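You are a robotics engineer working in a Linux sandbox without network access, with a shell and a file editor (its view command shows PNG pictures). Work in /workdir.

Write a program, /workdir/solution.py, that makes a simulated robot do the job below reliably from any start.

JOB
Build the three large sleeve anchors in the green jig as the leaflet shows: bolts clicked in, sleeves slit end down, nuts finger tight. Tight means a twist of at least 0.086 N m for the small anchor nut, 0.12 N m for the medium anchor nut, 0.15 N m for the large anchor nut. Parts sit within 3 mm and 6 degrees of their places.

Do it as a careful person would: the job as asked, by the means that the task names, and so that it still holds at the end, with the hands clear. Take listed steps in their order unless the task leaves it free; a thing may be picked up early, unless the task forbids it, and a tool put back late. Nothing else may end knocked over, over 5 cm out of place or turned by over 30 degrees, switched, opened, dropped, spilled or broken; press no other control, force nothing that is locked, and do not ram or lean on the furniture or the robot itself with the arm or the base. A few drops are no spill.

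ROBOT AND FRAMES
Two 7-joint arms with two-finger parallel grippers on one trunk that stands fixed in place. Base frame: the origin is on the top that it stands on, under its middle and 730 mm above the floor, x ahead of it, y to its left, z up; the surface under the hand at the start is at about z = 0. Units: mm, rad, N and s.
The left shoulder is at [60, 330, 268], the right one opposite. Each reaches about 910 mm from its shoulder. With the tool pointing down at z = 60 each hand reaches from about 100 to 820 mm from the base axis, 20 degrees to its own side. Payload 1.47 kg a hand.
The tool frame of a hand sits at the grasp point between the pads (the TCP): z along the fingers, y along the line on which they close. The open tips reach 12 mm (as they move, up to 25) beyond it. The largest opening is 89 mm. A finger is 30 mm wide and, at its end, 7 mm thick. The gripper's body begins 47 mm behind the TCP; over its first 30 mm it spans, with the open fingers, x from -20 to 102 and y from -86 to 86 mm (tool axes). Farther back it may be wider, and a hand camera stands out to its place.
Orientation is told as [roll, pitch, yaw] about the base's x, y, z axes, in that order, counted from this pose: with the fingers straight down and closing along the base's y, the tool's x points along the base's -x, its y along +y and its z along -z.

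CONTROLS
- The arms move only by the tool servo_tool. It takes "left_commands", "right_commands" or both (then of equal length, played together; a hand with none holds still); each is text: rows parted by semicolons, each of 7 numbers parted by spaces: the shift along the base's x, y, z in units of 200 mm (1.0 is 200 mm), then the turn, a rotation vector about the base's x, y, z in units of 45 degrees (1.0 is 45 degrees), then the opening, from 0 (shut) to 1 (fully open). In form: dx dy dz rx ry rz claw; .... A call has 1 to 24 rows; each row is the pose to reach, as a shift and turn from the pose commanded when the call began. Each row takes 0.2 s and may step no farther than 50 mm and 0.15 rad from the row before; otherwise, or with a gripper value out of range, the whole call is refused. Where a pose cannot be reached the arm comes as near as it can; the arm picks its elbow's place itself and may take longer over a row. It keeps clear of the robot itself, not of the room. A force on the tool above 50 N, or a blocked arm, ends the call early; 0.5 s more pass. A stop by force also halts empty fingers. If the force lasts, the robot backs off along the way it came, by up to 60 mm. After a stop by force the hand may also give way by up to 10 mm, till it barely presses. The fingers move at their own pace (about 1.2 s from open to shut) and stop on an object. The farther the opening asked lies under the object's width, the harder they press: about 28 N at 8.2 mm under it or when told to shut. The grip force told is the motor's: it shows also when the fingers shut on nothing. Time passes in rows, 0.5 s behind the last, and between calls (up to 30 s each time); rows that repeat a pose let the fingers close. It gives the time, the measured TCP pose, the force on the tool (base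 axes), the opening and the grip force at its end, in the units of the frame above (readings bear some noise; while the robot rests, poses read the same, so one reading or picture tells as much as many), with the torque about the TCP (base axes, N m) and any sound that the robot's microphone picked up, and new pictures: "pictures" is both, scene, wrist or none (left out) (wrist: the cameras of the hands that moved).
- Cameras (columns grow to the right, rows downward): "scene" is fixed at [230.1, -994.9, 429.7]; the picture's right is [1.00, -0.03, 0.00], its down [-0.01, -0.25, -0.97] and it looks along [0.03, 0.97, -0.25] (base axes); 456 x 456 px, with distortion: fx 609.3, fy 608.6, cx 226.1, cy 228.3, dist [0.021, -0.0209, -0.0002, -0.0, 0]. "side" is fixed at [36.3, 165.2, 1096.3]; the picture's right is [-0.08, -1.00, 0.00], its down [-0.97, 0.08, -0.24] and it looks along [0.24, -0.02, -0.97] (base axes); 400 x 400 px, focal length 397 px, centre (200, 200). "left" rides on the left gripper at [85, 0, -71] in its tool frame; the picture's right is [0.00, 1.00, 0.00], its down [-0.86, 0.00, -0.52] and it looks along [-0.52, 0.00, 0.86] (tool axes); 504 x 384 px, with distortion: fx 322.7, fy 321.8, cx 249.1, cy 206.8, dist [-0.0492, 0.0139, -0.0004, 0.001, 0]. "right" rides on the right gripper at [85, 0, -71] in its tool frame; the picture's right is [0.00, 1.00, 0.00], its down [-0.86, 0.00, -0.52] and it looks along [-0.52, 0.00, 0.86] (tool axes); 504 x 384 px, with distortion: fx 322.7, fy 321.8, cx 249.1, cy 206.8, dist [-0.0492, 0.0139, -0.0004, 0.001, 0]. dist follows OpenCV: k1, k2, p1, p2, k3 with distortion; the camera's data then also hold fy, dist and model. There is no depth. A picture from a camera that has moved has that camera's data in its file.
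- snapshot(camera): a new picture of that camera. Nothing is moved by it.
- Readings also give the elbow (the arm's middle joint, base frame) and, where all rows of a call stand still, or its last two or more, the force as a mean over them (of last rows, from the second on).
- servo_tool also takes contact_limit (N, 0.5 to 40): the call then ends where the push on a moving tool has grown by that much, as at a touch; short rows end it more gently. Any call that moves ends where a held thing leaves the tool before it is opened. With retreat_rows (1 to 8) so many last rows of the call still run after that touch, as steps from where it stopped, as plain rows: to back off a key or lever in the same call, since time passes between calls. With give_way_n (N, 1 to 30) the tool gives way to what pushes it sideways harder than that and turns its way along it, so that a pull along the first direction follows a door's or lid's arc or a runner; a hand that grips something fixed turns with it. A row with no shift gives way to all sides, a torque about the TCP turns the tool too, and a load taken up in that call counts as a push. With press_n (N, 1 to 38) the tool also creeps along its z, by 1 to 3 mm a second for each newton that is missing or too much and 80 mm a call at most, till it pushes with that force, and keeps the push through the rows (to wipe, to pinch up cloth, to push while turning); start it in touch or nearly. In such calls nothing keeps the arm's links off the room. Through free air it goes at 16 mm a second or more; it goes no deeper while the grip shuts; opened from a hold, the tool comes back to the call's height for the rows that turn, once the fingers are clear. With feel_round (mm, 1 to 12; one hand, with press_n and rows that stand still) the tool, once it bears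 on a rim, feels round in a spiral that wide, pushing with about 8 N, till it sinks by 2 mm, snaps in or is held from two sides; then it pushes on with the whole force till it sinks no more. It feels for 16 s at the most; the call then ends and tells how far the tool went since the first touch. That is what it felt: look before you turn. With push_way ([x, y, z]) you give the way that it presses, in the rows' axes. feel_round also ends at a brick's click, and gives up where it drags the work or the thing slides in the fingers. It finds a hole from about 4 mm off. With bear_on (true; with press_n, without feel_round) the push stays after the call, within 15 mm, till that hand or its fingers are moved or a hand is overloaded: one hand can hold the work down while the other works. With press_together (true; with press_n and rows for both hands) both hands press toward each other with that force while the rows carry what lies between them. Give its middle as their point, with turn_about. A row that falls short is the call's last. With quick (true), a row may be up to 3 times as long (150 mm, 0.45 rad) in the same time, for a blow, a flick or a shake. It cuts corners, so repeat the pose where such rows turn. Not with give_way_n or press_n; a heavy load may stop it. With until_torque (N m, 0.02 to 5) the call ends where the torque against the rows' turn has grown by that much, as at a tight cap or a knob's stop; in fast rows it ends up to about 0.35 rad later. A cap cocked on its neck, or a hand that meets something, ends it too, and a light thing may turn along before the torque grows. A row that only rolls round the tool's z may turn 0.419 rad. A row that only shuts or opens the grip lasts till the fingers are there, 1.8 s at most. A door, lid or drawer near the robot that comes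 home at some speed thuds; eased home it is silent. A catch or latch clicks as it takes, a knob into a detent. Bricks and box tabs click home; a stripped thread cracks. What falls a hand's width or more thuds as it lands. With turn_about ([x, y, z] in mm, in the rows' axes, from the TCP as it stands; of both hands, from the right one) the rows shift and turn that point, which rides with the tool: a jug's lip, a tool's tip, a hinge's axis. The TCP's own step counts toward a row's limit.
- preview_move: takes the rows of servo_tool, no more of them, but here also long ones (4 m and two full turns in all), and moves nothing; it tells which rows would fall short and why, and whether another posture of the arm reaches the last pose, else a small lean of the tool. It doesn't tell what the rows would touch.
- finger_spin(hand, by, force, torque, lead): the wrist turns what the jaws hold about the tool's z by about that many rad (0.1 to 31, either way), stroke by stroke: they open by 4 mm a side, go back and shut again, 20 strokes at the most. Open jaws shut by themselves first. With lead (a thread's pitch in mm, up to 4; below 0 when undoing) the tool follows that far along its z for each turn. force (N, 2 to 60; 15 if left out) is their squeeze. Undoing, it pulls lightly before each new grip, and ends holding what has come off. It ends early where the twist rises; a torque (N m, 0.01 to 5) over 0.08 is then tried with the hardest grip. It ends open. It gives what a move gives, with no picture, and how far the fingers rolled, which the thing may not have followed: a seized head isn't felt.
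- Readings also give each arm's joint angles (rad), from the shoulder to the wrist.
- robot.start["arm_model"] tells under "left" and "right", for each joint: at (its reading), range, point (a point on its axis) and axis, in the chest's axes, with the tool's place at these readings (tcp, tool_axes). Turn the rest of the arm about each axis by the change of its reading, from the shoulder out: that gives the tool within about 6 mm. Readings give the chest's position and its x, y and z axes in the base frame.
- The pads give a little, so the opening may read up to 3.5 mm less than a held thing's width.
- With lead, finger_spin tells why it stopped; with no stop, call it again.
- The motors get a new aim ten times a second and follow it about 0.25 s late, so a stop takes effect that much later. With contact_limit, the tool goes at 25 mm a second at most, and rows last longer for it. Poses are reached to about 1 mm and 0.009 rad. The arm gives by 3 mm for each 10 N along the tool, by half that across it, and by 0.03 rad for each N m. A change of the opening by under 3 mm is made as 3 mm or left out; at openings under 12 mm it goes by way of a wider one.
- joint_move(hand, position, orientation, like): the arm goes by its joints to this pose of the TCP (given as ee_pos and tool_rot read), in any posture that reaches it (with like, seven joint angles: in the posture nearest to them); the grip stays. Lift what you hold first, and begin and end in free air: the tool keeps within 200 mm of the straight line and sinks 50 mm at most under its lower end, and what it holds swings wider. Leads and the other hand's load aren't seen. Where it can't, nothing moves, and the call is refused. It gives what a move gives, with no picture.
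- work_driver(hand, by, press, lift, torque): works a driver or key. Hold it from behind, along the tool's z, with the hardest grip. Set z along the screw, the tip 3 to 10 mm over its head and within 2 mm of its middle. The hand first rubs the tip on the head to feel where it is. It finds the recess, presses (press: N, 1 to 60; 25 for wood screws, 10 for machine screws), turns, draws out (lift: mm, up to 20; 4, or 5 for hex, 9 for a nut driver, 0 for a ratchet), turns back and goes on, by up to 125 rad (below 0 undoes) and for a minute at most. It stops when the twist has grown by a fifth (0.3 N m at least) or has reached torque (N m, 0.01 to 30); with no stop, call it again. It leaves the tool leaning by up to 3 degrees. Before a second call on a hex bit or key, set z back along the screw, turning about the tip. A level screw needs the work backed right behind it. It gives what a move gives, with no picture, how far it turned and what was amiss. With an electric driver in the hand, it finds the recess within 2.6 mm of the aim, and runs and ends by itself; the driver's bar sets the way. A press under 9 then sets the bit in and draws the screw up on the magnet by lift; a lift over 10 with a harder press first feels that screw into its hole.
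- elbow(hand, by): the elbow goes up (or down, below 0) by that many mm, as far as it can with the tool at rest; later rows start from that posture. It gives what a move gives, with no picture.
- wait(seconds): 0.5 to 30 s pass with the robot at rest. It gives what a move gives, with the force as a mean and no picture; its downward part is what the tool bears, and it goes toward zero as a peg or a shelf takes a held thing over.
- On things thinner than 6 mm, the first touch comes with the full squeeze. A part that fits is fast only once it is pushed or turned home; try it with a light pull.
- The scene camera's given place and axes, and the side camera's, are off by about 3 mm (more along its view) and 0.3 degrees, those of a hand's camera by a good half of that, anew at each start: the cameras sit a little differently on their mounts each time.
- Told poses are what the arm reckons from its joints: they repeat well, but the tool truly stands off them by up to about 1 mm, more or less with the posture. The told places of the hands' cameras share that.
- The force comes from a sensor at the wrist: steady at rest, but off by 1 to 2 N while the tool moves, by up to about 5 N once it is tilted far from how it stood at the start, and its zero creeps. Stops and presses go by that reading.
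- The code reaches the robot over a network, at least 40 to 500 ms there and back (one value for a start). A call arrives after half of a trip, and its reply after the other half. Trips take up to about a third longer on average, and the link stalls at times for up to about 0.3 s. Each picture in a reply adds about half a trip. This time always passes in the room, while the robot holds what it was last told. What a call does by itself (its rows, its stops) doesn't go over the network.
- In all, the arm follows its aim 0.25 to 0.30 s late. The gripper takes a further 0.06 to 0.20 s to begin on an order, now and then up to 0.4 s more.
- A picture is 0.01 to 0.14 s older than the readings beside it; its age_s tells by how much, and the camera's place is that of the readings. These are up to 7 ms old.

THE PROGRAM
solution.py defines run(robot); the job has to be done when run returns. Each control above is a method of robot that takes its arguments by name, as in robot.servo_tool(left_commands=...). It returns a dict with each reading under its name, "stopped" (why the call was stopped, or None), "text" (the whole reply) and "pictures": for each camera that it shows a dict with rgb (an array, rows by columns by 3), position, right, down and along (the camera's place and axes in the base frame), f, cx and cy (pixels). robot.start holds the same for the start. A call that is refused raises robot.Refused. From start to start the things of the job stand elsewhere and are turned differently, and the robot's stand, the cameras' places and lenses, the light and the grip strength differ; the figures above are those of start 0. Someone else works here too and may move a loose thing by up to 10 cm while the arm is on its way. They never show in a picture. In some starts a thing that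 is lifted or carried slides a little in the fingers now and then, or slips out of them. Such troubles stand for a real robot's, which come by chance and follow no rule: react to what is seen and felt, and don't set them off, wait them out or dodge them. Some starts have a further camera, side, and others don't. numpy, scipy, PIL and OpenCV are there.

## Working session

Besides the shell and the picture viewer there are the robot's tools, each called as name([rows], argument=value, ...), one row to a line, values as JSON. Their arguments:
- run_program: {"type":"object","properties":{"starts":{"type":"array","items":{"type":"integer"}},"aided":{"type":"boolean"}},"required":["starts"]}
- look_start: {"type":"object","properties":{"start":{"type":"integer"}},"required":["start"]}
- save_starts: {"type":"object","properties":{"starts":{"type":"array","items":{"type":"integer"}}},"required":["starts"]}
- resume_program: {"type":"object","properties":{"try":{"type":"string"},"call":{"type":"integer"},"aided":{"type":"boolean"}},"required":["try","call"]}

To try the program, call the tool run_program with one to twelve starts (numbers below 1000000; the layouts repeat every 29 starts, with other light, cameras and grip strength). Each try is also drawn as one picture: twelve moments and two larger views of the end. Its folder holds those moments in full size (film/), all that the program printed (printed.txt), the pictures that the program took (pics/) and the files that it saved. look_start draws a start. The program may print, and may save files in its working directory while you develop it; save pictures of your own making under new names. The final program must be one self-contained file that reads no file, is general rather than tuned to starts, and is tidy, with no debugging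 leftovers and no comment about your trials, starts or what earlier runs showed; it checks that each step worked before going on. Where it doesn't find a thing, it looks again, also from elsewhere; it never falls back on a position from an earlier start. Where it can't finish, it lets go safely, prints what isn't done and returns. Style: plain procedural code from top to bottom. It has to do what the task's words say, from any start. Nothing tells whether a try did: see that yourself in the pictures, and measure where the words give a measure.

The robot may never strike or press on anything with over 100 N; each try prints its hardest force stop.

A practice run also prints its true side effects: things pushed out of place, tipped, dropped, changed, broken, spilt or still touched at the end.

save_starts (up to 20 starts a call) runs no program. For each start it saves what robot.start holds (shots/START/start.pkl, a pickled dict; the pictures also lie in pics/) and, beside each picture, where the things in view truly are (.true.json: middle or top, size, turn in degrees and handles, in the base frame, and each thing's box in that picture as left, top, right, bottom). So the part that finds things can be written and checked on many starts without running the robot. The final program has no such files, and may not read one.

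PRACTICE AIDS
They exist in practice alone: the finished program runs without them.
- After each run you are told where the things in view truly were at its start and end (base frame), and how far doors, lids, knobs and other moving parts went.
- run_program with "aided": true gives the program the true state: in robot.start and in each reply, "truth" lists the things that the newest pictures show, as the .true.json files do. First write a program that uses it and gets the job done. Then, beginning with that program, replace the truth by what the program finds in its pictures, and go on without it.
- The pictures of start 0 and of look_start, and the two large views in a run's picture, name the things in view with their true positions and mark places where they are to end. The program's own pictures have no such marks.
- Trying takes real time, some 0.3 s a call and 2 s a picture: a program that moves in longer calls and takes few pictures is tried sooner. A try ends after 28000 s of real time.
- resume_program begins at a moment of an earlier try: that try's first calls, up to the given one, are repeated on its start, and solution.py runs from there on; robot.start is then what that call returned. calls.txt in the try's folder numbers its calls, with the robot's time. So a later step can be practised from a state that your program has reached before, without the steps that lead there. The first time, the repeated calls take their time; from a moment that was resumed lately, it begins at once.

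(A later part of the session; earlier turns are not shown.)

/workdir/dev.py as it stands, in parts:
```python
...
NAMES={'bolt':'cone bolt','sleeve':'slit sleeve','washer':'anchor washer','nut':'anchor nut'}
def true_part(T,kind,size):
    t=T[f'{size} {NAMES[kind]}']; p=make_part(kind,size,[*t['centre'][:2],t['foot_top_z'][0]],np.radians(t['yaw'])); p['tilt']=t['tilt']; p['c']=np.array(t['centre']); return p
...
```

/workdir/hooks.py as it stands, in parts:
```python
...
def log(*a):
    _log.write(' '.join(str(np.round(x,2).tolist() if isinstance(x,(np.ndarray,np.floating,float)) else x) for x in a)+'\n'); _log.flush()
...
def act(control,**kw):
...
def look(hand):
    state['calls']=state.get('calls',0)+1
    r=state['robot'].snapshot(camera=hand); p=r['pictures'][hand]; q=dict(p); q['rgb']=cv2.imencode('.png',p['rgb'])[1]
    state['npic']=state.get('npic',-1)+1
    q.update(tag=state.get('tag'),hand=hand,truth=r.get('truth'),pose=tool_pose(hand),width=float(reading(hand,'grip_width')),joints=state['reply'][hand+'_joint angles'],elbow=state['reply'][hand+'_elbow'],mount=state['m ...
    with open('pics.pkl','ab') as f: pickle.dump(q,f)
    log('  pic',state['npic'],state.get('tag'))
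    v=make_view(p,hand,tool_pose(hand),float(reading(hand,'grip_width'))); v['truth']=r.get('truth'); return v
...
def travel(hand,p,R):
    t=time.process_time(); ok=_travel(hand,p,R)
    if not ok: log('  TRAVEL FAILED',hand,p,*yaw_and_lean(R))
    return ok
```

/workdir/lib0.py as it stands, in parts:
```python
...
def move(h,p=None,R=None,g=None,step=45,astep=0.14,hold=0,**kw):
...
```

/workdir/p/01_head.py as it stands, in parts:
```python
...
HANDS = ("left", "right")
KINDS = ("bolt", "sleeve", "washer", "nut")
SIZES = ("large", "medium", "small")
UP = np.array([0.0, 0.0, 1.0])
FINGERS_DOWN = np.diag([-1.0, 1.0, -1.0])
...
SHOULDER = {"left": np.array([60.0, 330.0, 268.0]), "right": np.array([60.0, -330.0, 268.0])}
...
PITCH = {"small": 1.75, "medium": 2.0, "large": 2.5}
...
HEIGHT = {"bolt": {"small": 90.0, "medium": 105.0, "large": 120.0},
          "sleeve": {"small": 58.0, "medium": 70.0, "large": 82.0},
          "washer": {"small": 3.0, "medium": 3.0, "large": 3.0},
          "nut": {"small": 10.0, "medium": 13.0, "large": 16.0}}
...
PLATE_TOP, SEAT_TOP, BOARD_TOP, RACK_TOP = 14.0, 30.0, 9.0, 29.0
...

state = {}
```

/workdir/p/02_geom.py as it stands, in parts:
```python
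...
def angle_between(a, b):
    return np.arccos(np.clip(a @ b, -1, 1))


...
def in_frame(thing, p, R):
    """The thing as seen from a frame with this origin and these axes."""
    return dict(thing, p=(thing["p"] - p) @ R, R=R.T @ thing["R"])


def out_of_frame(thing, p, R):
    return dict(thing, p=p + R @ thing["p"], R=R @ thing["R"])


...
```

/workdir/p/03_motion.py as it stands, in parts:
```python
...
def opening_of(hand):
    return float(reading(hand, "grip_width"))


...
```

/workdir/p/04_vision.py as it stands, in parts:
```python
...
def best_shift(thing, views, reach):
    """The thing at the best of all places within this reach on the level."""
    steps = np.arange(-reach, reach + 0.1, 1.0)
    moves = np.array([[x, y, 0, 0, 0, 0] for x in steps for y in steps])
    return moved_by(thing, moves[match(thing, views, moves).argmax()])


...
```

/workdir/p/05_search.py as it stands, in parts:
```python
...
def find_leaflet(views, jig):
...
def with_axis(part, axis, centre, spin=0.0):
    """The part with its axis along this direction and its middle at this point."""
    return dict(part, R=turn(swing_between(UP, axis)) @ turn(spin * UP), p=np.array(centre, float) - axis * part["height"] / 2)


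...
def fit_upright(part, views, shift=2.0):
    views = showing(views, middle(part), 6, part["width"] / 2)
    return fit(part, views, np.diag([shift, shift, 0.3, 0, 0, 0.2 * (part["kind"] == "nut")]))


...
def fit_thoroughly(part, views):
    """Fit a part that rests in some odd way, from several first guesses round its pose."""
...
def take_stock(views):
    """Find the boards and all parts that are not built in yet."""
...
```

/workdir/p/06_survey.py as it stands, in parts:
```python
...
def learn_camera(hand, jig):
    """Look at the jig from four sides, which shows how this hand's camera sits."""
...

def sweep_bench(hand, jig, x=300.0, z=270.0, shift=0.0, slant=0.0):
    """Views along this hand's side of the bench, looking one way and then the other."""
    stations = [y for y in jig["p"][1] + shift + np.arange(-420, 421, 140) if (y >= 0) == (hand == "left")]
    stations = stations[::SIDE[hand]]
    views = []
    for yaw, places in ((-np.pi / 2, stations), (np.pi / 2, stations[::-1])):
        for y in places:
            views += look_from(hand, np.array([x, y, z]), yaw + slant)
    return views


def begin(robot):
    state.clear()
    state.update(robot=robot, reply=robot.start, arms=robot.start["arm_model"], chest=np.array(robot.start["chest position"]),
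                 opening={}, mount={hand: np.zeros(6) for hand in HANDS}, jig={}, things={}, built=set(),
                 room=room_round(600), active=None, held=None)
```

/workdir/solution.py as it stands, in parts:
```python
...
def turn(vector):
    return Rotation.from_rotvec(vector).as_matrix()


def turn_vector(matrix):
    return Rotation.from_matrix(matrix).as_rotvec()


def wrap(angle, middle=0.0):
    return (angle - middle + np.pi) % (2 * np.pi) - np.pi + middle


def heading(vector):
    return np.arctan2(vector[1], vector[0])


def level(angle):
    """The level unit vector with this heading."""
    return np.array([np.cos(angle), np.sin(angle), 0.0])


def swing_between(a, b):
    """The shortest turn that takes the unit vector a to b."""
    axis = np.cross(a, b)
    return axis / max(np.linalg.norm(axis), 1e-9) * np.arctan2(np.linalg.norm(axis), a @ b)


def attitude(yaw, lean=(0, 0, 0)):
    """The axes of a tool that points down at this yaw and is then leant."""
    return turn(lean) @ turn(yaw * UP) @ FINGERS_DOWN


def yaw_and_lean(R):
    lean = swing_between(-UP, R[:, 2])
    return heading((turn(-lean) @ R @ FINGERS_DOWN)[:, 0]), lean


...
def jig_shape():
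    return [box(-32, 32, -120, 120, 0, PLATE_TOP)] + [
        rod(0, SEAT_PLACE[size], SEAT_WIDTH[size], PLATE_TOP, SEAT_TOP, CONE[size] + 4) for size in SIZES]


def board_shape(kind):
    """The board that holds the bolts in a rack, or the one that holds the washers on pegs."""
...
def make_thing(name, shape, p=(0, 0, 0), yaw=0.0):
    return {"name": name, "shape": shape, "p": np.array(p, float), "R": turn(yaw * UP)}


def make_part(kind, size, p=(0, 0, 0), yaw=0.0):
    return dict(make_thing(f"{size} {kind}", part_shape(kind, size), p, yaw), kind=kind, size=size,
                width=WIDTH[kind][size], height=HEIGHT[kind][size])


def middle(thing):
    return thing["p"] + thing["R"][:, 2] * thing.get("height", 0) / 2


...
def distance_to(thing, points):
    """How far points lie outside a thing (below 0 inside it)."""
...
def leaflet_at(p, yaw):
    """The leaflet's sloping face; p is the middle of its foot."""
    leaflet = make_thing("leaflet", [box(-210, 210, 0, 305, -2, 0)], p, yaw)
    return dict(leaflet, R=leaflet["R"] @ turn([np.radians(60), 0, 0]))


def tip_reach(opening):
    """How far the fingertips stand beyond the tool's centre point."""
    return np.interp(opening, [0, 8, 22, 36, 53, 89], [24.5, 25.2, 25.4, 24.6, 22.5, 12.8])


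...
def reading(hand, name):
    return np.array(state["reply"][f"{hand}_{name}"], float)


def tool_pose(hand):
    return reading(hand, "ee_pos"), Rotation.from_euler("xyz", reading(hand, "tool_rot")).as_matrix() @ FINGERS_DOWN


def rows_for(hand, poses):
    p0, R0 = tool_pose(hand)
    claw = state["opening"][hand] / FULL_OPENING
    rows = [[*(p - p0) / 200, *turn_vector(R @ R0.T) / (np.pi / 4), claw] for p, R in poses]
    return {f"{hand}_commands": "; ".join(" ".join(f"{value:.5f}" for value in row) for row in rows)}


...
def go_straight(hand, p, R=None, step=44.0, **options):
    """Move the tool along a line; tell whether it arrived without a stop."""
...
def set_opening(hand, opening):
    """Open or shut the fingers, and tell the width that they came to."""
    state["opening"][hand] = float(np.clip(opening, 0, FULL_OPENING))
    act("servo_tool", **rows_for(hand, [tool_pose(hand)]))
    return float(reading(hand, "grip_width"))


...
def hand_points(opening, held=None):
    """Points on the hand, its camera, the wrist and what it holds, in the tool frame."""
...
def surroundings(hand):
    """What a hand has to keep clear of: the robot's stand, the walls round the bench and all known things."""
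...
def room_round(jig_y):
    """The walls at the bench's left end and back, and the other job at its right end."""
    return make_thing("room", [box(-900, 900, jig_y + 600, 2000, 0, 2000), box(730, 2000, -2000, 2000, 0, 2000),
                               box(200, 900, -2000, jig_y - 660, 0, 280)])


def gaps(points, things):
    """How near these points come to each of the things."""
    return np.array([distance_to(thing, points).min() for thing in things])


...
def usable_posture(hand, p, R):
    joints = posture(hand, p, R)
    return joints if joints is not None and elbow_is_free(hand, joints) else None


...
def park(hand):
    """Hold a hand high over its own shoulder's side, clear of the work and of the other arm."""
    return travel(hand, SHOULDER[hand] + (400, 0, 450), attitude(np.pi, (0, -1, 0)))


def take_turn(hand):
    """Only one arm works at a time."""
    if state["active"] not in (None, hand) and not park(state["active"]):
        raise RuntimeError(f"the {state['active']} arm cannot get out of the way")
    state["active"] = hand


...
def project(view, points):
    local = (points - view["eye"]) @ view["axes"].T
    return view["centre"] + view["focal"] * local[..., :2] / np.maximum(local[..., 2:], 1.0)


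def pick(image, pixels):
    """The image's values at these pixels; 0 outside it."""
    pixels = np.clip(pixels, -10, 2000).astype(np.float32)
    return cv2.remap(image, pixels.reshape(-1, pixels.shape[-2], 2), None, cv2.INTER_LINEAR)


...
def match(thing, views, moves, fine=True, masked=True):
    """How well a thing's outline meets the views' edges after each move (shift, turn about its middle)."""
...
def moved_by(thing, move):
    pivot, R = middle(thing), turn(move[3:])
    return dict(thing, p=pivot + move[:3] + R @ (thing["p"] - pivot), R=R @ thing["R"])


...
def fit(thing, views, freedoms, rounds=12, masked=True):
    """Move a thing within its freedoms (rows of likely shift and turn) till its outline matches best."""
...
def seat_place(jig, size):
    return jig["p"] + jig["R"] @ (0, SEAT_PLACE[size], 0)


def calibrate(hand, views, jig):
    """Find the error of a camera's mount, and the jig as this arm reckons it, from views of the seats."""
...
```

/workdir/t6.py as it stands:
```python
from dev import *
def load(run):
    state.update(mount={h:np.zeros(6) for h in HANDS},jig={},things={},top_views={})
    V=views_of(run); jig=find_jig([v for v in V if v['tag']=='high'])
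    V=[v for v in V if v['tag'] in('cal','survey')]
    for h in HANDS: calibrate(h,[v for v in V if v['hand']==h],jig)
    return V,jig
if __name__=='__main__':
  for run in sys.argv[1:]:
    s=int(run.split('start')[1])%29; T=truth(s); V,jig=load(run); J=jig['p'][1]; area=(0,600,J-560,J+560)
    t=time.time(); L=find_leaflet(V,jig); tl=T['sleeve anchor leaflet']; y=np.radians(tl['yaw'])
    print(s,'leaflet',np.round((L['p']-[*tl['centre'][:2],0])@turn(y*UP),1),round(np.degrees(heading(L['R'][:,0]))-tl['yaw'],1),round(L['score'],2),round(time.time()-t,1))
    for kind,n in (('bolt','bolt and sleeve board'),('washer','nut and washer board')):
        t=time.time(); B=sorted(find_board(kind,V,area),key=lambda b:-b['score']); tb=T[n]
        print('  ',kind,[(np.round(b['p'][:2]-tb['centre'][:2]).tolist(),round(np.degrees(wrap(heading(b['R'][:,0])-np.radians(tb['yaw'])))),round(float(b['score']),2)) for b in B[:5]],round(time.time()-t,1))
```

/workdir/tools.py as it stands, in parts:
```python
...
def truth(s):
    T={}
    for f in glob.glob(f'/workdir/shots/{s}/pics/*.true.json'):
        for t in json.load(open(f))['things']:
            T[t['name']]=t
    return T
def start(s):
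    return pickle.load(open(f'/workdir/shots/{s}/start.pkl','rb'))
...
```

View /workdir/v/a.png

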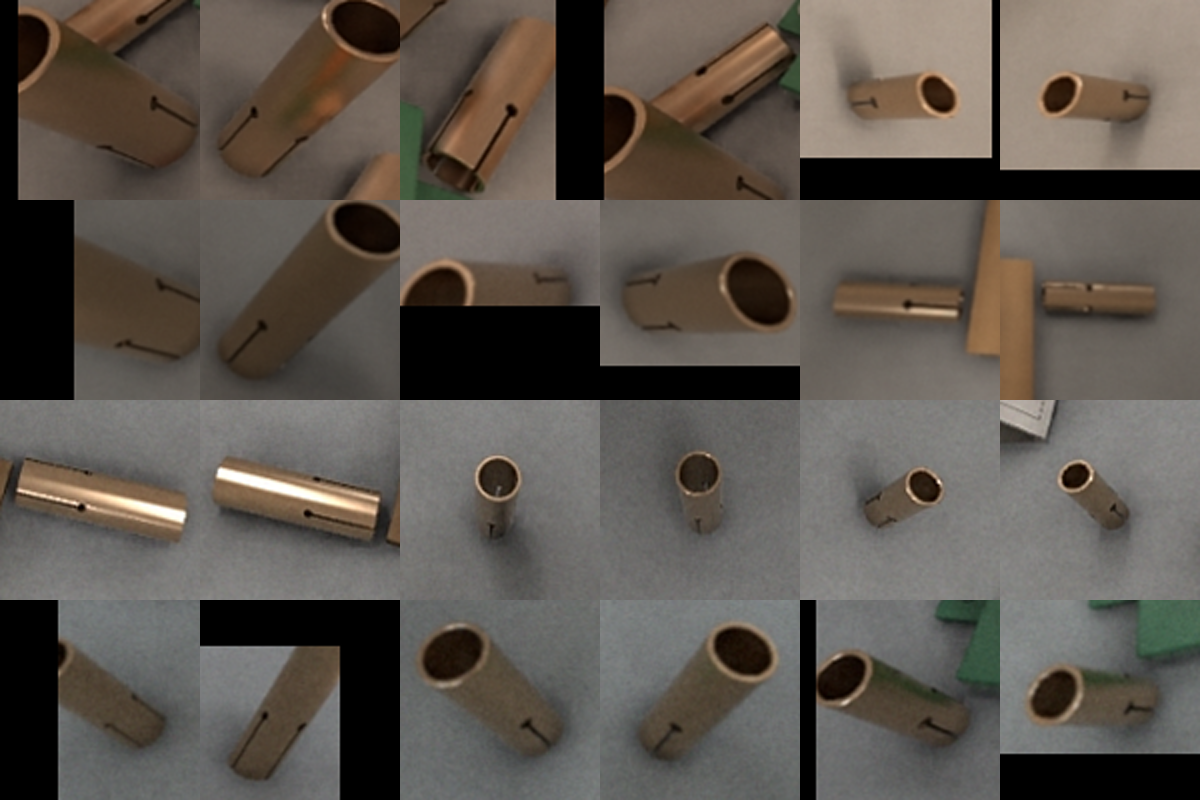

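```bash
cd /workdir && cat > p/07_grip.py <<'E'
# ---------------------------------------------------------------- choosing poses

def hindrance(hand, p, R, points, rise, near=()):
    """A cost for how close the tool comes to things as it is lowered onto this pose; infinite if it cannot be."""
    body = p + points @ R.T
    if body[:, 2].min() < 0.7:
        return np.inf
    things = surroundings(hand)
    room = gaps(np.vstack([body + z * UP for z in np.linspace(0, rise, 4)]), things)
    rough = np.array([thing["name"] in ("stand", "shoulder", "room", "leaflet") for thing in things])
    meant = np.array([thing["name"] in near for thing in things])
    if (room < np.where(rough, 8, np.where(meant, 0.7, 2.5))).any():
        return np.inf
    if any(usable_posture(hand, p + z * UP, R) is None for z in (0, rise)):
        return np.inf
    return 0.3 * np.maximum(np.where(rough, 35, 14) - room, 0)[~meant].sum()


def best_pose(choices, points, rise, near=()):
    """Of choices (cost, hand, place, axes), the one that is cheapest with its hindrance; None if none will do."""
    best, least = None, np.inf
    for cost, hand, p, R in sorted(choices, key=lambda choice: choice[0]):
        if cost >= least:
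            break
        cost += hindrance(hand, p, R, points, rise, near)
        if cost < least:
            best, least = (hand, p, R), cost
    return best


def strain(hand, p, R):
    """A cost for stretching or cramping an arm, and for rolling its wrist towards the end of its range."""
    wrist = (p - 247 * R[:, 2] - SHOULDER[hand])[:2]
    roll = wrap(yaw_and_lean(R)[0] - heading(wrist) - np.pi)
    reach = np.linalg.norm(wrist)
    return 0.3 * abs(roll) + max(reach - 500, 0) / 60 + max(200 - reach, 0) / 40


def is_flat(part):
    return part["kind"] in ("washer", "nut")


def top_of(part):
    rise = abs(part["R"][2, 2])
    return middle(part)[2] + rise * part["height"] / 2 + np.sqrt(max(1 - rise ** 2, 0)) * part["width"] / 2


def goes_on_at_once(part, pitch):
    """Can a part be built in if the fingers lie at this angle to its axis?"""
    return abs(pitch) < (0.06 if part["kind"] == "nut" else 0.55)


def grips(part, hand):
    """The ways in which a hand might take a part, as choices for best_pose."""
    axis, height = part["R"][:, 2], part["height"]
    spot, bites = middle(part), {"washer": (7, 4, 0.7), "nut": (height / 2 - 2, 0.7)}.get(part["kind"], (16, 10, 7, 4))
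    if not is_flat(part) and abs(axis[2]) > 0.7:
        spot = spot + np.sign(axis[2]) * axis * (height / 2 - 16)
    seat = seat_place(state["things"]["jig"], part["size"])
    stretch = np.linalg.norm((seat - SHOULDER[hand])[:2])
    choices = []
    for spin in range(0, 360, 15):
        closing = part["R"] @ level(np.radians(spin))
        askew = abs((spin + 30) % 60 - 30) if part["kind"] == "nut" else 0
        for pitch in np.outer((1, -1), (0, 0.15, 0.3, 0.5, 0.65, 0.78, 1.1, 1.57, 2.35)).ravel()[np.arange(18) != 9]:
            along = turn(closing * pitch) @ -axis
            lean = angle_between(along, -UP)
            if lean > 0.9 or askew > 20:
                continue
            R = np.column_stack([np.cross(closing, along), closing, along])
            set_downs = 2 if abs(pitch) > 0.8 else int(stretch > MOST_STRETCH or not goes_on_at_once(part, pitch))
            cost = 8 * set_downs + 5 * min(abs(pitch), 1) + 3 * lean + askew / 3 + max(stretch - 450, 0) / 60
            cost += strain(hand, spot, R) + 0.7 * (hand != state["active"])
            cost += sum(4 for other, axes in state["failed"] if other == hand and np.linalg.norm(turn_vector(R @ axes.T)) < 0.6)
            for rank, bite in enumerate(bites):
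                for offset in (0, -9, 9):
                    p = spot - R @ (offset, 0, tip_reach(part["width"]) - bite)
                    choices.append((cost + 1.5 * rank + abs(offset) / 3, hand, p, R))
    return choices


def choose_grip(part, hands):
    points = np.vstack([hand_points(part["width"] + SPARE), hand_points(part["width"] + 4)[:150]])
    choices = [choice for hand in hands for choice in grips(part, hand)]
    return best_pose(choices, points, 70, (part["name"], "jig", "bolt board", "washer board"))


def placings(hand, goal):
    """The poses of the tool that bring the held part to its goal, turned any way round the upright."""
    held, centre = state["held"], middle(goal)
    choices = []
    for yaw in np.radians(range(0, 360, 15)):
        R = turn(yaw * UP) @ goal["R"] @ held["R"].T
        p = centre - R @ middle(held)
        choices.append((strain(hand, p, R), hand, p, R))
    return choices


def free_spots(size):
    """Places on the bare bench that the hands reach well, the nearest to a seat first."""
    seat = seat_place(state["things"]["jig"], size) * (1, 1, 0)
    spots = np.array([[x, seat[1] + y, 5.0] for x in range(150, 460, 20) for y in range(-400, 401, 20)])
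    room = np.min([distance_to(thing, spots) for thing in surroundings("left")], axis=0)
    cramp = np.min([np.linalg.norm((spots - SHOULDER[hand])[:, :2], axis=1) for hand in HANDS], axis=0)
    costs = np.linalg.norm(spots - seat, axis=1) + 8 * np.maximum(75 - room, 0) + 5 * np.maximum(240 - cramp, 0)
    return [spots[i] * (1, 1, 0) for i in np.argsort(costs) if room[i] > 45][:120:3]


# ---------------------------------------------------------------- looking closely

def side_look(hand, centre, top, other_side):
    """A close view of a point from another side than this heading, in a list; none if there is no room."""
    choices = []
    for angle in other_side + np.radians(range(45, 316, 30)):
        for back in (0, 50, 100):
            p = centre * (1, 1, 0) + back * level(angle) + (top + 60 + back / 2) * UP
            choices.append((back / 25 + 2 * np.cos(angle - other_side), hand, p, attitude(angle - np.pi)))
    pose = best_pose(choices, hand_points(opening_of(hand), state["held"]), 0)
    return [look(hand)] if pose and travel(*pose) else []


def slit_lead(sleeve, views):
    """Above 0 if dark lines run along the foot of a sleeve, below 0 if along its top."""
    leads = []
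    for view in views:
        facing = heading((view["eye"] - sleeve["p"]) @ sleeve["R"])
        ring = np.array([level(facing + angle) for angle in np.linspace(-1.2, 1.2, 49)]) * sleeve["width"] / 2
        grey = np.log(view["rgb"].mean(2, dtype=np.float32) + 20)
        ends = []
        for heights in (np.linspace(0.05, 0.35, 15), np.linspace(0.65, 0.95, 15)):
            points = sleeve["p"] + (ring + heights[:, None, None] * sleeve["height"] * UP) @ sleeve["R"].T
            strip = pick(grey, project(view, points))
            ends.append(np.median(np.minimum(strip[:, :-8], strip[:, 8:]) - strip[:, 4:-4], axis=0).max())
        leads.append(ends[0] - ends[1])
    return np.mean(leads)


def turned_over(part):
    return moved_by(part, np.append(np.zeros(3), part["R"][:, 0] * np.pi))


def refit(part, views):
    """The part as close views show it, or None if it is not there."""
    if abs(part["R"][2, 2]) > 0.998:
        part = dict(part, R=turn(swing_between(part["R"][:, 2], np.sign(part["R"][2, 2]) * UP)) @ part["R"])
        spins = np.radians([0, 20, 40] if part["kind"] == "nut" else [0])
        guesses = [best_shift(dict(part, R=turn(spin * UP) @ part["R"]), views, 6) for spin in spins]
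        part = max((fit_upright(guess, views, 1.0) for guess in guesses), key=lambda guess: guess["score"])
    else:
        part = fit_thoroughly(part, views)
    if min(part["score"], match(part, views[-1:], np.zeros((1, 6)))[0] + 0.1) < CLOSE[part["kind"]]:
        return None
    if part["kind"] == "sleeve" and slit_lead(part, views) < 0 or is_flat(part) and part["R"][2, 2] < 0:
        return turned_over(part)
    return part


def check_hold(hand, view):
    """Tell whether the part is still between the fingers, and note how it lies there if it has slid."""
    held, (p, R) = state["held"], view["tool"]
    if abs(opening_of(hand) + 0.5 - held["width"]) > 2.5:
        return False
    part = out_of_frame(held, p, R)
    slides = np.array([[*(R[:, 0] * x - UP * z), *(R[:, 1] * tilt)] for x in (-3, 0, 3) for z in range(-2, 17)
                       for tilt in np.arange(-0.3, 0.31, 0.03)])
    freedoms = [[*R[:, 0], 0, 0, 0], [*R[:, 2], 0, 0, 0], [*R[:, 1] * 0.3, 0, 0, 0], [0, 0, 0, *R[:, 1] * 0.03]]
    guesses = (part, moved_by(part, slides[match(part, [view], slides, masked=False).argmax()]))
    near, far = (in_frame(fit(guess, [view], freedoms, masked=False), p, R) for guess in guesses)
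    seen = far if far["score"] > near["score"] + 0.08 else near
    shift, tilt = middle(seen) - middle(held), angle_between(seen["R"][:, 2], held["R"][:, 2])
    note("hold", held["name"], shift, tilt, near["score"], far["score"], match(part, [view], np.zeros((1, 6)), masked=False)[0])
    if np.linalg.norm(shift) > 1.5 or tilt > 1.5 / max(held["width"], held["height"] / 2):
        state["held"] = seen
    return True


# ---------------------------------------------------------------- taking and putting down

def lower(hand, z, limit, step=2.0):
    """Lower the tool to this height, or till it touches with this force; tell whether it got there."""
    return go_straight(hand, tool_pose(hand)[0] * (1, 1, 0) + z * UP, step=step, contact_limit=limit)


def lift(hand, by):
    return go_straight(hand, tool_pose(hand)[0] + by * UP, step=12.0)


def aim(hand, p, R):
    """Trim the tool's pose by a short straight move."""
    for _ in range(2):
        at, axes = tool_pose(hand)
        if np.linalg.norm(at - p) > 0.3 or np.linalg.norm(turn_vector(R @ axes.T)) > 0.006:
            go_straight(hand, p, R, step=10.0)


def let_go(hand, rise):
    """Open the fingers and take the hand up; tell where the part is left."""
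    part = out_of_frame(state["held"], *tool_pose(hand))
    set_opening(hand, part["width"] + SPARE)
    state["held"] = None
    lift(hand, rise)
    return part


def hover_over(part, p, R):
    """Where the tool waits, clear of a part, before it goes down to this pose."""
    lowest = (p + hand_points(part["width"] + SPARE) @ R.T)[:, 2].min()
    return p + (top_of(part) + 25 - lowest) * UP


def pick_up(name):
    """Look closely at a loose part and take it. Tell the hand that holds it, or None."""
    things = state["things"]
    grip = choose_grip(things[name], HANDS)
    if grip is None:
        del things[name]
        return None
    hand, p, R = grip
    state["failed"].append((hand, R))
    take_turn(hand)
    set_opening(hand, things[name]["width"] + SPARE)
    views = side_look(hand, middle(things[name]), top_of(things[name]), heading(R[:, 0]))
    if not travel(hand, hover_over(things[name], p, R), R):
        return None
    views.append(look(hand))
    state["close views"] = views
    state["failed"].pop()
    part = refit(things[name], views)
    note("refit", name, things[name]["p"], part and (part["p"].round(1), round(part["score"], 2), part["kind"] == "sleeve" and slit_lead(part, views)))
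    if part is None:
        del things[name]
        return None
    things[name] = part
    grip = choose_grip(part, [hand])
    if grip is None:
        return None
    _, p, R = grip
    note("grip", hand, p, *yaw_and_lean(R))
    state["failed"].append((hand, R))
    above = hover_over(part, p, R)
    if np.linalg.norm(turn_vector(R @ tool_pose(hand)[1].T)) > 0.3 and not travel(hand, above, R):
        return None
    aim(hand, above, R)
    lower(hand, p[2] + 6, 5.0, 4.0) and lower(hand, p[2], 4.0, 1.0)
    if tool_pose(hand)[0][2] < p[2] + 2.5 and abs(set_opening(hand, 0) + 0.5 - part["width"]) < 2.5:
        held = in_frame(part, *tool_pose(hand))
        state["held"] = squared_up(held)
        del things[name]
        state["failed"].pop()
        return hand if lift(hand, 60) else hand
    set_opening(hand, part["width"] + SPARE)
    go_straight(hand, above, R)
    return None


def squared_up(held):
    """How a part lies in the tool's frame once the fingers have centred it and turned its sides to their faces."""
    axis = held["R"][:, 2] * (1, 0, 1)
    axis /= np.linalg.norm(axis)
    R = np.column_stack([(0, 1, 0), np.cross(axis, (0, 1, 0)), axis])
    return dict(held, R=R, p=middle(held) * (1, 0, 1) - axis * held["height"] / 2, hidden_below=-1.0)


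def set_down(hand):
    """Put the held part on the bare bench, upright if the grip allows it, else lying."""
    held = state["held"]
    points = hand_points(held["width"] + SPARE)
    upright = angle_between(held["R"][:, 2], -UP) < 0.95
    for spot in free_spots(held["size"]):
        if upright:
            goal = with_axis(held, UP, spot + held["height"] / 2 * UP)
        else:
            level_way = np.cross((0, 1, 0), held["R"][:, 2])
            goal = dict(held, R=np.array([held["R"][:, 2], np.cross(-level_way * np.sign(level_way[2]), held["R"][:, 2]), -level_way * np.sign(level_way[2])]) @ held["R"])
            goal["p"] = spot + held["width"] / 2 * UP - goal["R"][:, 2] * held["height"] / 2
        choices = [(cost, hand, p + max(1 - (p + points @ R.T)[:, 2].min(), 0) * UP, R) for cost, _, p, R in placings(hand, goal)]
        pose = best_pose(choices, points, 60)
        if pose and travel(hand, pose[1] + 25 * UP, pose[2]):
            break
    else:
        raise RuntimeError(f"there is no place to put the {held['name']} down")
    if check_hold(hand, look(hand)):
        lower(hand, pose[1][2] + 6, 3.0, 4.0) and lower(hand, pose[1][2] - 6, 2.5, 0.7)
        state["things"][held["name"]] = let_go(hand, 70)
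    state["held"] = None


E
cat > p/08_build.py <<'E'
# ---------------------------------------------------------------- building

def final_place(kind, size, hand):
    """A part as it is to sit in the jig, as this arm reckons it."""
    foot = {"bolt": PLATE_TOP, "sleeve": SLEEVE_FOOT, "washer": SLEEVE_FOOT + HEIGHT["sleeve"][size],
            "nut": SLEEVE_FOOT + HEIGHT["sleeve"][size] + HEIGHT["washer"][size]}[kind]
    return make_part(kind, size, seat_place(state["jig"][hand], size) + foot * UP)


def snapped():
    return "snap" in state["reply"]["text"] or "click" in state["reply"]["text"]


def push_to_click(hand, most):
    """Push down in small steps till something clicks, or the push has grown to this force."""
    rest = reading(hand, "contact_force")[2]
    for _ in range(12):
        missing = most - (reading(hand, "contact_force")[2] - rest)
        if missing < 2:
            break
        lower(hand, tool_pose(hand)[0][2] - min(0.2 * missing, 2.0), 30.0, 0.7)
        if snapped():
            return True
    return False


def seat_bolt(hand, p, R):
    """Lower the held bolt into its seat and click it in, if need be with the fingertips on its end."""
    bolt = state["held"]
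    if not lower(hand, p[2] + 6, 4.0):
        lift(hand, 30)
        return False
    lower(hand, p[2] - 2, 3.0, 1.0)
    clicked = snapped() or push_to_click(hand, 16.0)
    top = let_go(hand, 45)["p"] + bolt["height"] * UP
    if not clicked:
        R = attitude(yaw_and_lean(R)[0])
        set_opening(hand, 0)
        if travel(hand, top + (tip_reach(0) + 12) * UP, R):
            lower(hand, top[2] + tip_reach(0) - 4, 3.0, 1.0)
            clicked = snapped() or push_to_click(hand, 42.0)
            lift(hand, 30)
    return clicked


def slide_on(hand, p, R, entry):
    """Lower the held sleeve or washer over its bolt, feeling for the bolt if it catches on the end."""
    for _ in range(3):
        if lower(hand, entry - 6, 3.0, 1.0):
            break
        act("servo_tool", **rows_for(hand, [tool_pose(hand)] * 2), press_n=8.0, feel_round=4.0, push_way=[0, 0, -1])
        if tool_pose(hand)[0][2] < entry - 3:
            break
        lift(hand, 5)
    else:
        lift(hand, 15)
        return False
    for _ in range(4):
        if tool_pose(hand)[0][2] < p[2] + 5 or lower(hand, p[2] + 4, 6.0, 3.0):
            break
        go_straight(hand, tool_pose(hand)[0] + 0.15 * reading(hand, "contact_force") * (1, 1, 0) + UP)
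    lower(hand, p[2] - 2, 3.0, 1.0)
    part = let_go(hand, 60)
    return True


def screw_on(hand, p, R, entry):
    """Set the held nut on its bolt and spin it down till it is tight."""
    nut = state["held"]
    lower(hand, entry - 5, 3.0, 0.7)
    tight = False
    for _ in range(8):
        reply = act("finger_spin", hand=hand, by=15.0, lead=PITCH[nut["size"]], torque=TWIST[nut["size"]])
        tight = "twist" in (reply["stopped"] or "")
        if tight or tool_pose(hand)[0][2] < p[2] - 3:
            break
    note("nut depth", tool_pose(hand)[0] - p)
    let_go(hand, 50)
    return tight


def build_in(hand):
    """Carry the held part to its place and fit it. Tell whether it sits there."""
    held = state["held"]
    kind, size = held["kind"], held["size"]
    goal = final_place(kind, size, hand)
    clear = (SEAT_TOP if kind == "bolt" else PLATE_TOP + HEIGHT["bolt"][size]) - goal["p"][2]
    near = ["jig"] + [f"{size} {other}" for other in KINDS]
    for _ in range(3):
        held = state["held"]
        pitch = angle_between(held["R"][:, 2], -UP)
        pose = best_pose(placings(hand, goal), hand_points(held["width"] + SPARE), clear + 15, near)
        if not (pose and goes_on_at_once(held, pitch) and (kind != "nut" or abs(middle(held)[0]) < 1.2)):
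            return False
        _, p, R = pose
        if not travel(hand, p + (clear + 15) * UP, R):
            return False
        if not check_hold(hand, look(hand)):
            state["held"] = None
            return False
        if state["held"] is held:
            break
    else:
        return False
    aim(hand, p + (clear + 6) * UP, R)
    done = seat_bolt(hand, p, R) if kind == "bolt" else (screw_on if kind == "nut" else slide_on)(hand, p, R, p[2] + clear)
    if state["held"]:
        return False
    state["things"][goal["name"]] = goal
    views = [look(hand)] + side_look(hand, goal["p"], PLATE_TOP + HEIGHT["bolt"][size], heading(tool_pose(hand)[1][:, 0]))
    seen = fit(goal, views, np.diag([1, 1, 1, 0, 0, 0.3 * (kind == "nut")]))
    note("sits", goal["name"], done, seen["p"] - goal["p"], seen["score"])
    return True


def survey(round_number):
    """Look over the whole bench, each time from somewhat other places, and find what lies there."""
    jig, views = state["things"]["jig"], []
    x, z, shift, slant = SWEEPS[round_number % len(SWEEPS)]
    for hand in sorted(HANDS, key=lambda hand: hand != state["active"]):
        own = [] if hand in state["jig"] else learn_camera(hand, jig)
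        own += sweep_bench(hand, jig, x, z, shift, slant)
        if hand not in state["jig"] and not calibrate(hand, own, jig):
            raise RuntimeError(f"the {hand} camera does not show the jig's seats")
        views += own
    state["things"]["jig"] = state["jig"]["left"]
    leaflet = find_leaflet(views, jig)
    if leaflet and leaflet["score"] > 0.6:
        state["things"]["leaflet"] = leaflet
    take_stock(views + state.pop("close views", []))
    note("stock", *[f"{name}:{thing.get('score', 0):.2f}" for name, thing in state["things"].items()])
    state["surveys"] = round_number + 1


def build(name):
    """Get one part into its place, trying again after a miss, a slip or a drop."""
    state["failed"] = []
    for _ in range(10):
        note("==", name)
        if name not in state["things"]:
            survey(state["surveys"])
            continue
        hand = pick_up(name)
        if hand and build_in(hand):
            state["built"].add(name)
            return
        if state["held"]:
            set_down(hand)
    raise RuntimeError(f"the {name} could not be put in its place")


def run(robot):
    begin(robot)
    names = [f"{size} {kind}" for kind in KINDS for size in SIZES]
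    try:
        jig = locate_jig()
        state["things"]["jig"], state["room"] = jig, room_round(jig["p"][1])
        for name in names:
            build(name)
        park(state["active"])
    except RuntimeError as trouble:
        print(f"Stopped: {trouble}. Not done:", ", ".join(name for name in names if name not in state["built"]))


E
python3 - <<'E'
def sub(f,a,b):
    s=open(f).read(); assert a in s,(f,a); open(f,'w').write(s.replace(a,b))
sub('/workdir/p/01_head.py','\nstate = {}','''CLOSE = {"bolt": 0.3, "sleeve": 0.4, "washer": 0.45, "nut": 0.4}
TWIST = {"small": 0.15, "medium": 0.2, "large": 0.25}
SLEEVE_FOOT = 32.0
SPARE = 14.0
MOST_STRETCH = 660.0
SWEEPS = ((300.0, 270.0, 0.0, 0.0), (260.0, 250.0, 70.0, 0.4), (340.0, 300.0, 35.0, -0.4), (220.0, 330.0, -35.0, 0.8))

state = {}''')
sub('/workdir/p/06_survey.py','held=None)','held=None, surveys=0, failed=[])')
sub('/workdir/p/06_survey.py','def sweep_bench(hand, jig, x=300.0, z=270.0, shift=0.0, slant=0.0)','def sweep_bench(hand, jig, x, z, shift, slant)')
E
cat >> hooks.py <<'E'
def note(*a):
    log(*a)
    if a[0]=='==': state['tag']=a[1]
_survey=survey
def survey(n):
    t=state.get('tag'); state['tag']='survey' if n==0 else 'survey%d'%n; _survey(n); state['tag']=t
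_locate_jig=locate_jig
def locate_jig():
    state['tag']='high'; return _locate_jig()
_run=run
def run(robot):
    try: _run(robot)
    except Exception:
        import traceback; log(traceback.format_exc()); raise
    log('END',sorted(state['built']))
E
cat > mk.sh <<'E'
cd /workdir; cat p/0*.py hooks.py $1 > solution.py; python3 -m pyflakes solution.py 2>/dev/null | grep -v redefinition; python3 -m py_compile solution.py
E
sh mk.sh
cat > t10.py <<'E'
from t6 import *
def note(*a): print(*a)
JY={0:220,1:320,2:-80,3:-30,4:320,5:220,6:220,7:120,8:220,9:-80,10:20,11:20,12:20,13:-80,14:-80,15:320,16:320,17:220,18:20,19:20,20:20,21:-30,22:170,23:20,24:-80,25:70,26:-80,27:320,28:-30}
def world(s):
    T=truth(s); st=start(s)
    state.update(arms=st['arm_model'],chest=np.array(st['chest position']),room=room_round(JY[s]),active=None,failed=[],held=None,built=set())
    th={'jig':make_thing('jig',jig_shape(),(290,JY[s],0))}
    L=T['sleeve anchor leaflet']; y=np.radians(L['yaw']); th['leaflet']=leaflet_at(np.array([*L['centre'][:2],0])+turn(y*UP)@[0,-76,0],y)
    for k,n in (('bolt','bolt and sleeve board'),('washer','nut and washer board')):
        th[k+' board']=make_thing(k+' board',board_shape(k),[*T[n]['centre'][:2],0],np.radians(T[n]['yaw']))
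    for k in KINDS:
        for z in SIZES:
            p=true_part(T,k,z); t=T[f'{z} {NAMES[k]}']
            if p['tilt']>60: p=with_axis(p,level(np.radians(t['yaw'])),p['c'])
            elif p['tilt']: p=with_axis(p,turn(level(1.0)*np.radians(p['tilt']))@UP,p['c'])
            th[p['name']]=p
    state['things']=th; state['jig']={h:th['jig'] for h in HANDS}
    return th
if __name__=='__main__':
  for s in map(int,sys.argv[1:]):
    th=world(s); txt=str(s); t0=time.time()
    for k in KINDS:
        for z in SIZES:
            p=th[f'{z} {k}']; g=choose_grip(p,HANDS)
            if g is None: txt+=f' {z[0]}{k[0]}:NONE'
            else:
                h,P,R=g; state['active']=h; held=squared_up(in_frame(p,P,R)); pitch=angle_between(held['R'][:,2],-UP)
                state['held']=held; del th[p['name']]; goal=final_place(k,z,h)
                pose=best_pose(placings(h,goal),hand_points(held['width']+SPARE),60,['jig']+[f'{z} {o}' for o in KINDS])
                txt+=' '+h[0].upper()+(f'[{z[0]}{k[0]} p{pitch:.2f} l{angle_between(R[:,2],-UP):.2f} x{middle(held)[0]:.0f} z{middle(held)[2]:.0f}]' if pitch>0.01 else '')+('' if pose else '!')
            th[p['name']]=final_place(k,z,'left')
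    print(txt,'%.0fs'%(time.time()-t0),flush=True)
E
(python3 t10.py $(seq 0 14) > /tmp/a.txt 2>&1 & python3 t10.py $(seq 15 28) > /tmp/b.txt 2>&1; wait); cat /tmp/a.txt /tmp/b.txt
```

```text
0 L L L L L L[ss p0.15 l0.15 x2 z22] L L L L L L 1s
1 L L L L L[ms p0.30 l0.30 x6 z28] L L L L L R L 2s
2 R L L R L[ms p0.30 l0.30 x6 z28] L[ss p0.65 l0.65 x8 z20] R[lw p0.15 l0.15 x0 z17] R[mw p0.15 l0.15 x-0 z21] R R R R 30s
3 L L L L L[ms p0.30 l0.30 x6 z28] L R R R R R R 3s
4 L L L L L[ms p0.30 l0.30 x6 z34] L[ss p0.50 l0.50 x6 z21] L L L R L L 5s
5 L L L L L[ms p0.50 l0.50 x9 z26] L L L L L L[mn p0.30 l0.30 x-0 z25] L 4s
6 L L L L L[ms p1.57 l0.12 x0 z18]! L[ss p0.30 l0.30 x4 z22] L L L L L L 1s
7 L L L L L L[ss p0.30 l0.30 x4 z22] R L L R[ln p0.30 l0.30 x0 z24] L R[sn p0.65 l0.65 x9 z25] 8s
8 L L L L[ls p0.30 l0.30 x7 z33] L[ms p1.57 l0.14 x-0 z21]! L L L L R L L 2s
9 L L L L L L[ss p0.30 l0.30 x4 z22] R R R R R R 2s
10 L L L L L L R R R R R[mn p0.15 l0.15 x-0 z25] L 3s
11 L L L L[ls p0.50 l0.50 x12 z31] L L R[lw p0.15 l0.15 x0 z17] L L L R L 3s
12 L L L L L[ms p0.30 l0.30 x6 z34] L R R R R[ln p0.15 l0.66 x9 z24] R R 3s
13 R R R R[ls p1.57 l0.03 x-0 z15]! L L R R R R[ln p0.50 l0.50 x9 z24] R R 3s
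Traceback (most recent call last):
  File "/workdir/t10.py", line 21, in <module>
    th=world(s); txt=str(s); t0=time.time()
  File "/workdir/t10.py", line 10, in world
    th[k+' board']=make_thing(k+' board',board_shape(k),[*T[n]['centre'][:2],0],np.radians(T[n]['yaw']))
                                                          ~^^^
KeyError: 'nut and washer board'
15 L L L L L[ms p1.57 l0.23 x0 z21]! L L L L L L L[sn p0.15 l0.15 x-9 z25] 3s
16 L L L L L[ms p0.30 l0.30 x6 z34] L L L L L L L[sn p0.30 l0.30 x9 z25] 4s
17 L L L L L[ms p0.78 l0.79 x-9 z21] L L L L L L L 2s
18 L L L[sb p0.15 l0.15 x4 z38] L L L[ss p1.57 l0.07 x-0 z21]! R R R L R R 2s
19 L L L L L R[ss p1.57 l0.05 x0 z21]! R R R R R R 1s
20 L L L L L[ms p0.15 l0.15 x3 z28] L R R R R[ln p0.15 l0.15 x-0 z24] R[mn p0.15 l0.63 x9 z25] R 6s
21 L L L L L L[ss p0.30 l0.30 x4 z22] L L R[sw p0.15 l0.15 x-0 z21] R R[mn p0.30 l0.30 x0 z25] R 4s
22 L L L L[ls p0.15 l0.15 x4 z34] L[ms p0.15 l0.15 x3 z28] L L L L R[ln p0.50 l0.50 x9 z24] L L 7s
23 L L L L[ls p0.15 l0.15 x4 z34] L[ms p0.30 l0.30 x6 z28] L R R R R[ln p0.30 l0.30 x-0 z24] L R[sn p0.50 l0.50 x9 z25] 7s
24 R R R R[ls p0.15 l0.15 x4 z34] R L R R R R R R 7s
25 L L L L[ls p0.50 l0.50 x12 z31] L L R R R R[ln p0.50 l0.50 x9 z24] R L[sn p0.15 l0.15 x9 z25] 11s
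26 L L L L L L[ss p0.50 l0.50 x6 z21] R R R R R[mn p0.50 l0.50 x9 z25] R 7s
27 L L L L L L L L L L R L 3s
28 L L L L[ls p0.50 l0.50 x12 z31] L L R R R R[ln p0.15 l0.50 x9 z24] R R 6s
```

```bash
cd /workdir && cat > ed.py <<'E'
def sub(f,a,b):
    f='/workdir/p/'+f if not f.endswith('hooks.py') else '/workdir/'+f
    import glob; f=glob.glob(f+'*')[0]
    s=open(f).read(); assert s.count(a)==1,(f,s.count(a),a); open(f,'w').write(s.replace(a,b))
def func(f,name,new):
    import glob,re; f=glob.glob('/workdir/p/'+f+'*')[0]; s=open(f).read()
    m=re.search(r'^def '+name+r'\(.*?\n\n\n',s,re.S|re.M); assert m,name
    open(f,'w').write(s[:m.start()]+(new.strip('\n')+'\n\n\n' if new.strip() else '')+s[m.end():])
E
python3 - <<'E'
from ed import *
sub('07','set_downs = 2 if abs(pitch) > 0.8','set_downs = 4 if abs(pitch) > 0.8')
func('07','set_down','''
def set_down(hand):
    """Put the held part on the bare bench, upright if the grip allows it, else lying."""
    held = state["held"]
    points = hand_points(held["width"] + SPARE)
    hanging = out_of_frame(held, np.zeros(3), FINGERS_DOWN)
    up, half = hanging["R"][:, 2], held["height"] / 2
    if angle_between(up, UP) > 0.95:
        up, half = np.cross(up, (0, 1, 0)) * np.sign(up[0]), held["width"] / 2
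    resting = moved_by(hanging, np.append(half * UP - middle(hanging), swing_between(up, UP)))
    for spot in free_spots(held["size"]):
        choices = [(cost, hand, p + max(1 - (p + points @ R.T)[:, 2].min(), 0) * UP, R)
                   for cost, _, p, R in placings(hand, dict(resting, p=resting["p"] + spot))]
        pose = best_pose(choices, points, 60)
        if pose and travel(hand, pose[1] + 25 * UP, pose[2]):
            break
    else:
        raise RuntimeError(f"there is no place to put the {held['name']} down")
    note("set down", pose[1], *yaw_and_lean(pose[2]))
    if check_hold(hand, look(hand)):
        lower(hand, pose[1][2] + 6, 3.0, 4.0) and lower(hand, pose[1][2] - 6, 2.5, 0.7)
        state["things"][held["name"]] = let_go(hand, 70)
    state["held"] = None
''')
E
sh mk.sh; python3 t10.py 6 8 13 15 18 19
```

```text
6 L L L L L[ms p1.57 l0.12 x0 z18]! L[ss p0.30 l0.30 x4 z22] L L L L L L 1s
8 L L L L[ls p0.30 l0.30 x7 z33] L[ms p1.57 l0.14 x-0 z21]! L L L L R L L 2s
13 R R R L[ls p0.78 l0.79 x-9 z18] L L R R R R[ln p0.50 l0.50 x9 z24] R R 3s
15 L L L L L[ms p1.57 l0.23 x0 z21]! L L L L L L L[sn p0.15 l0.15 x-9 z25] 3s
18 L L L[sb p0.15 l0.15 x4 z38] L L L[ss p1.57 l0.07 x-0 z21]! R R R L R R 2s
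19 L L L L L R[ss p1.57 l0.05 x0 z21]! R R R R R R 1s
```

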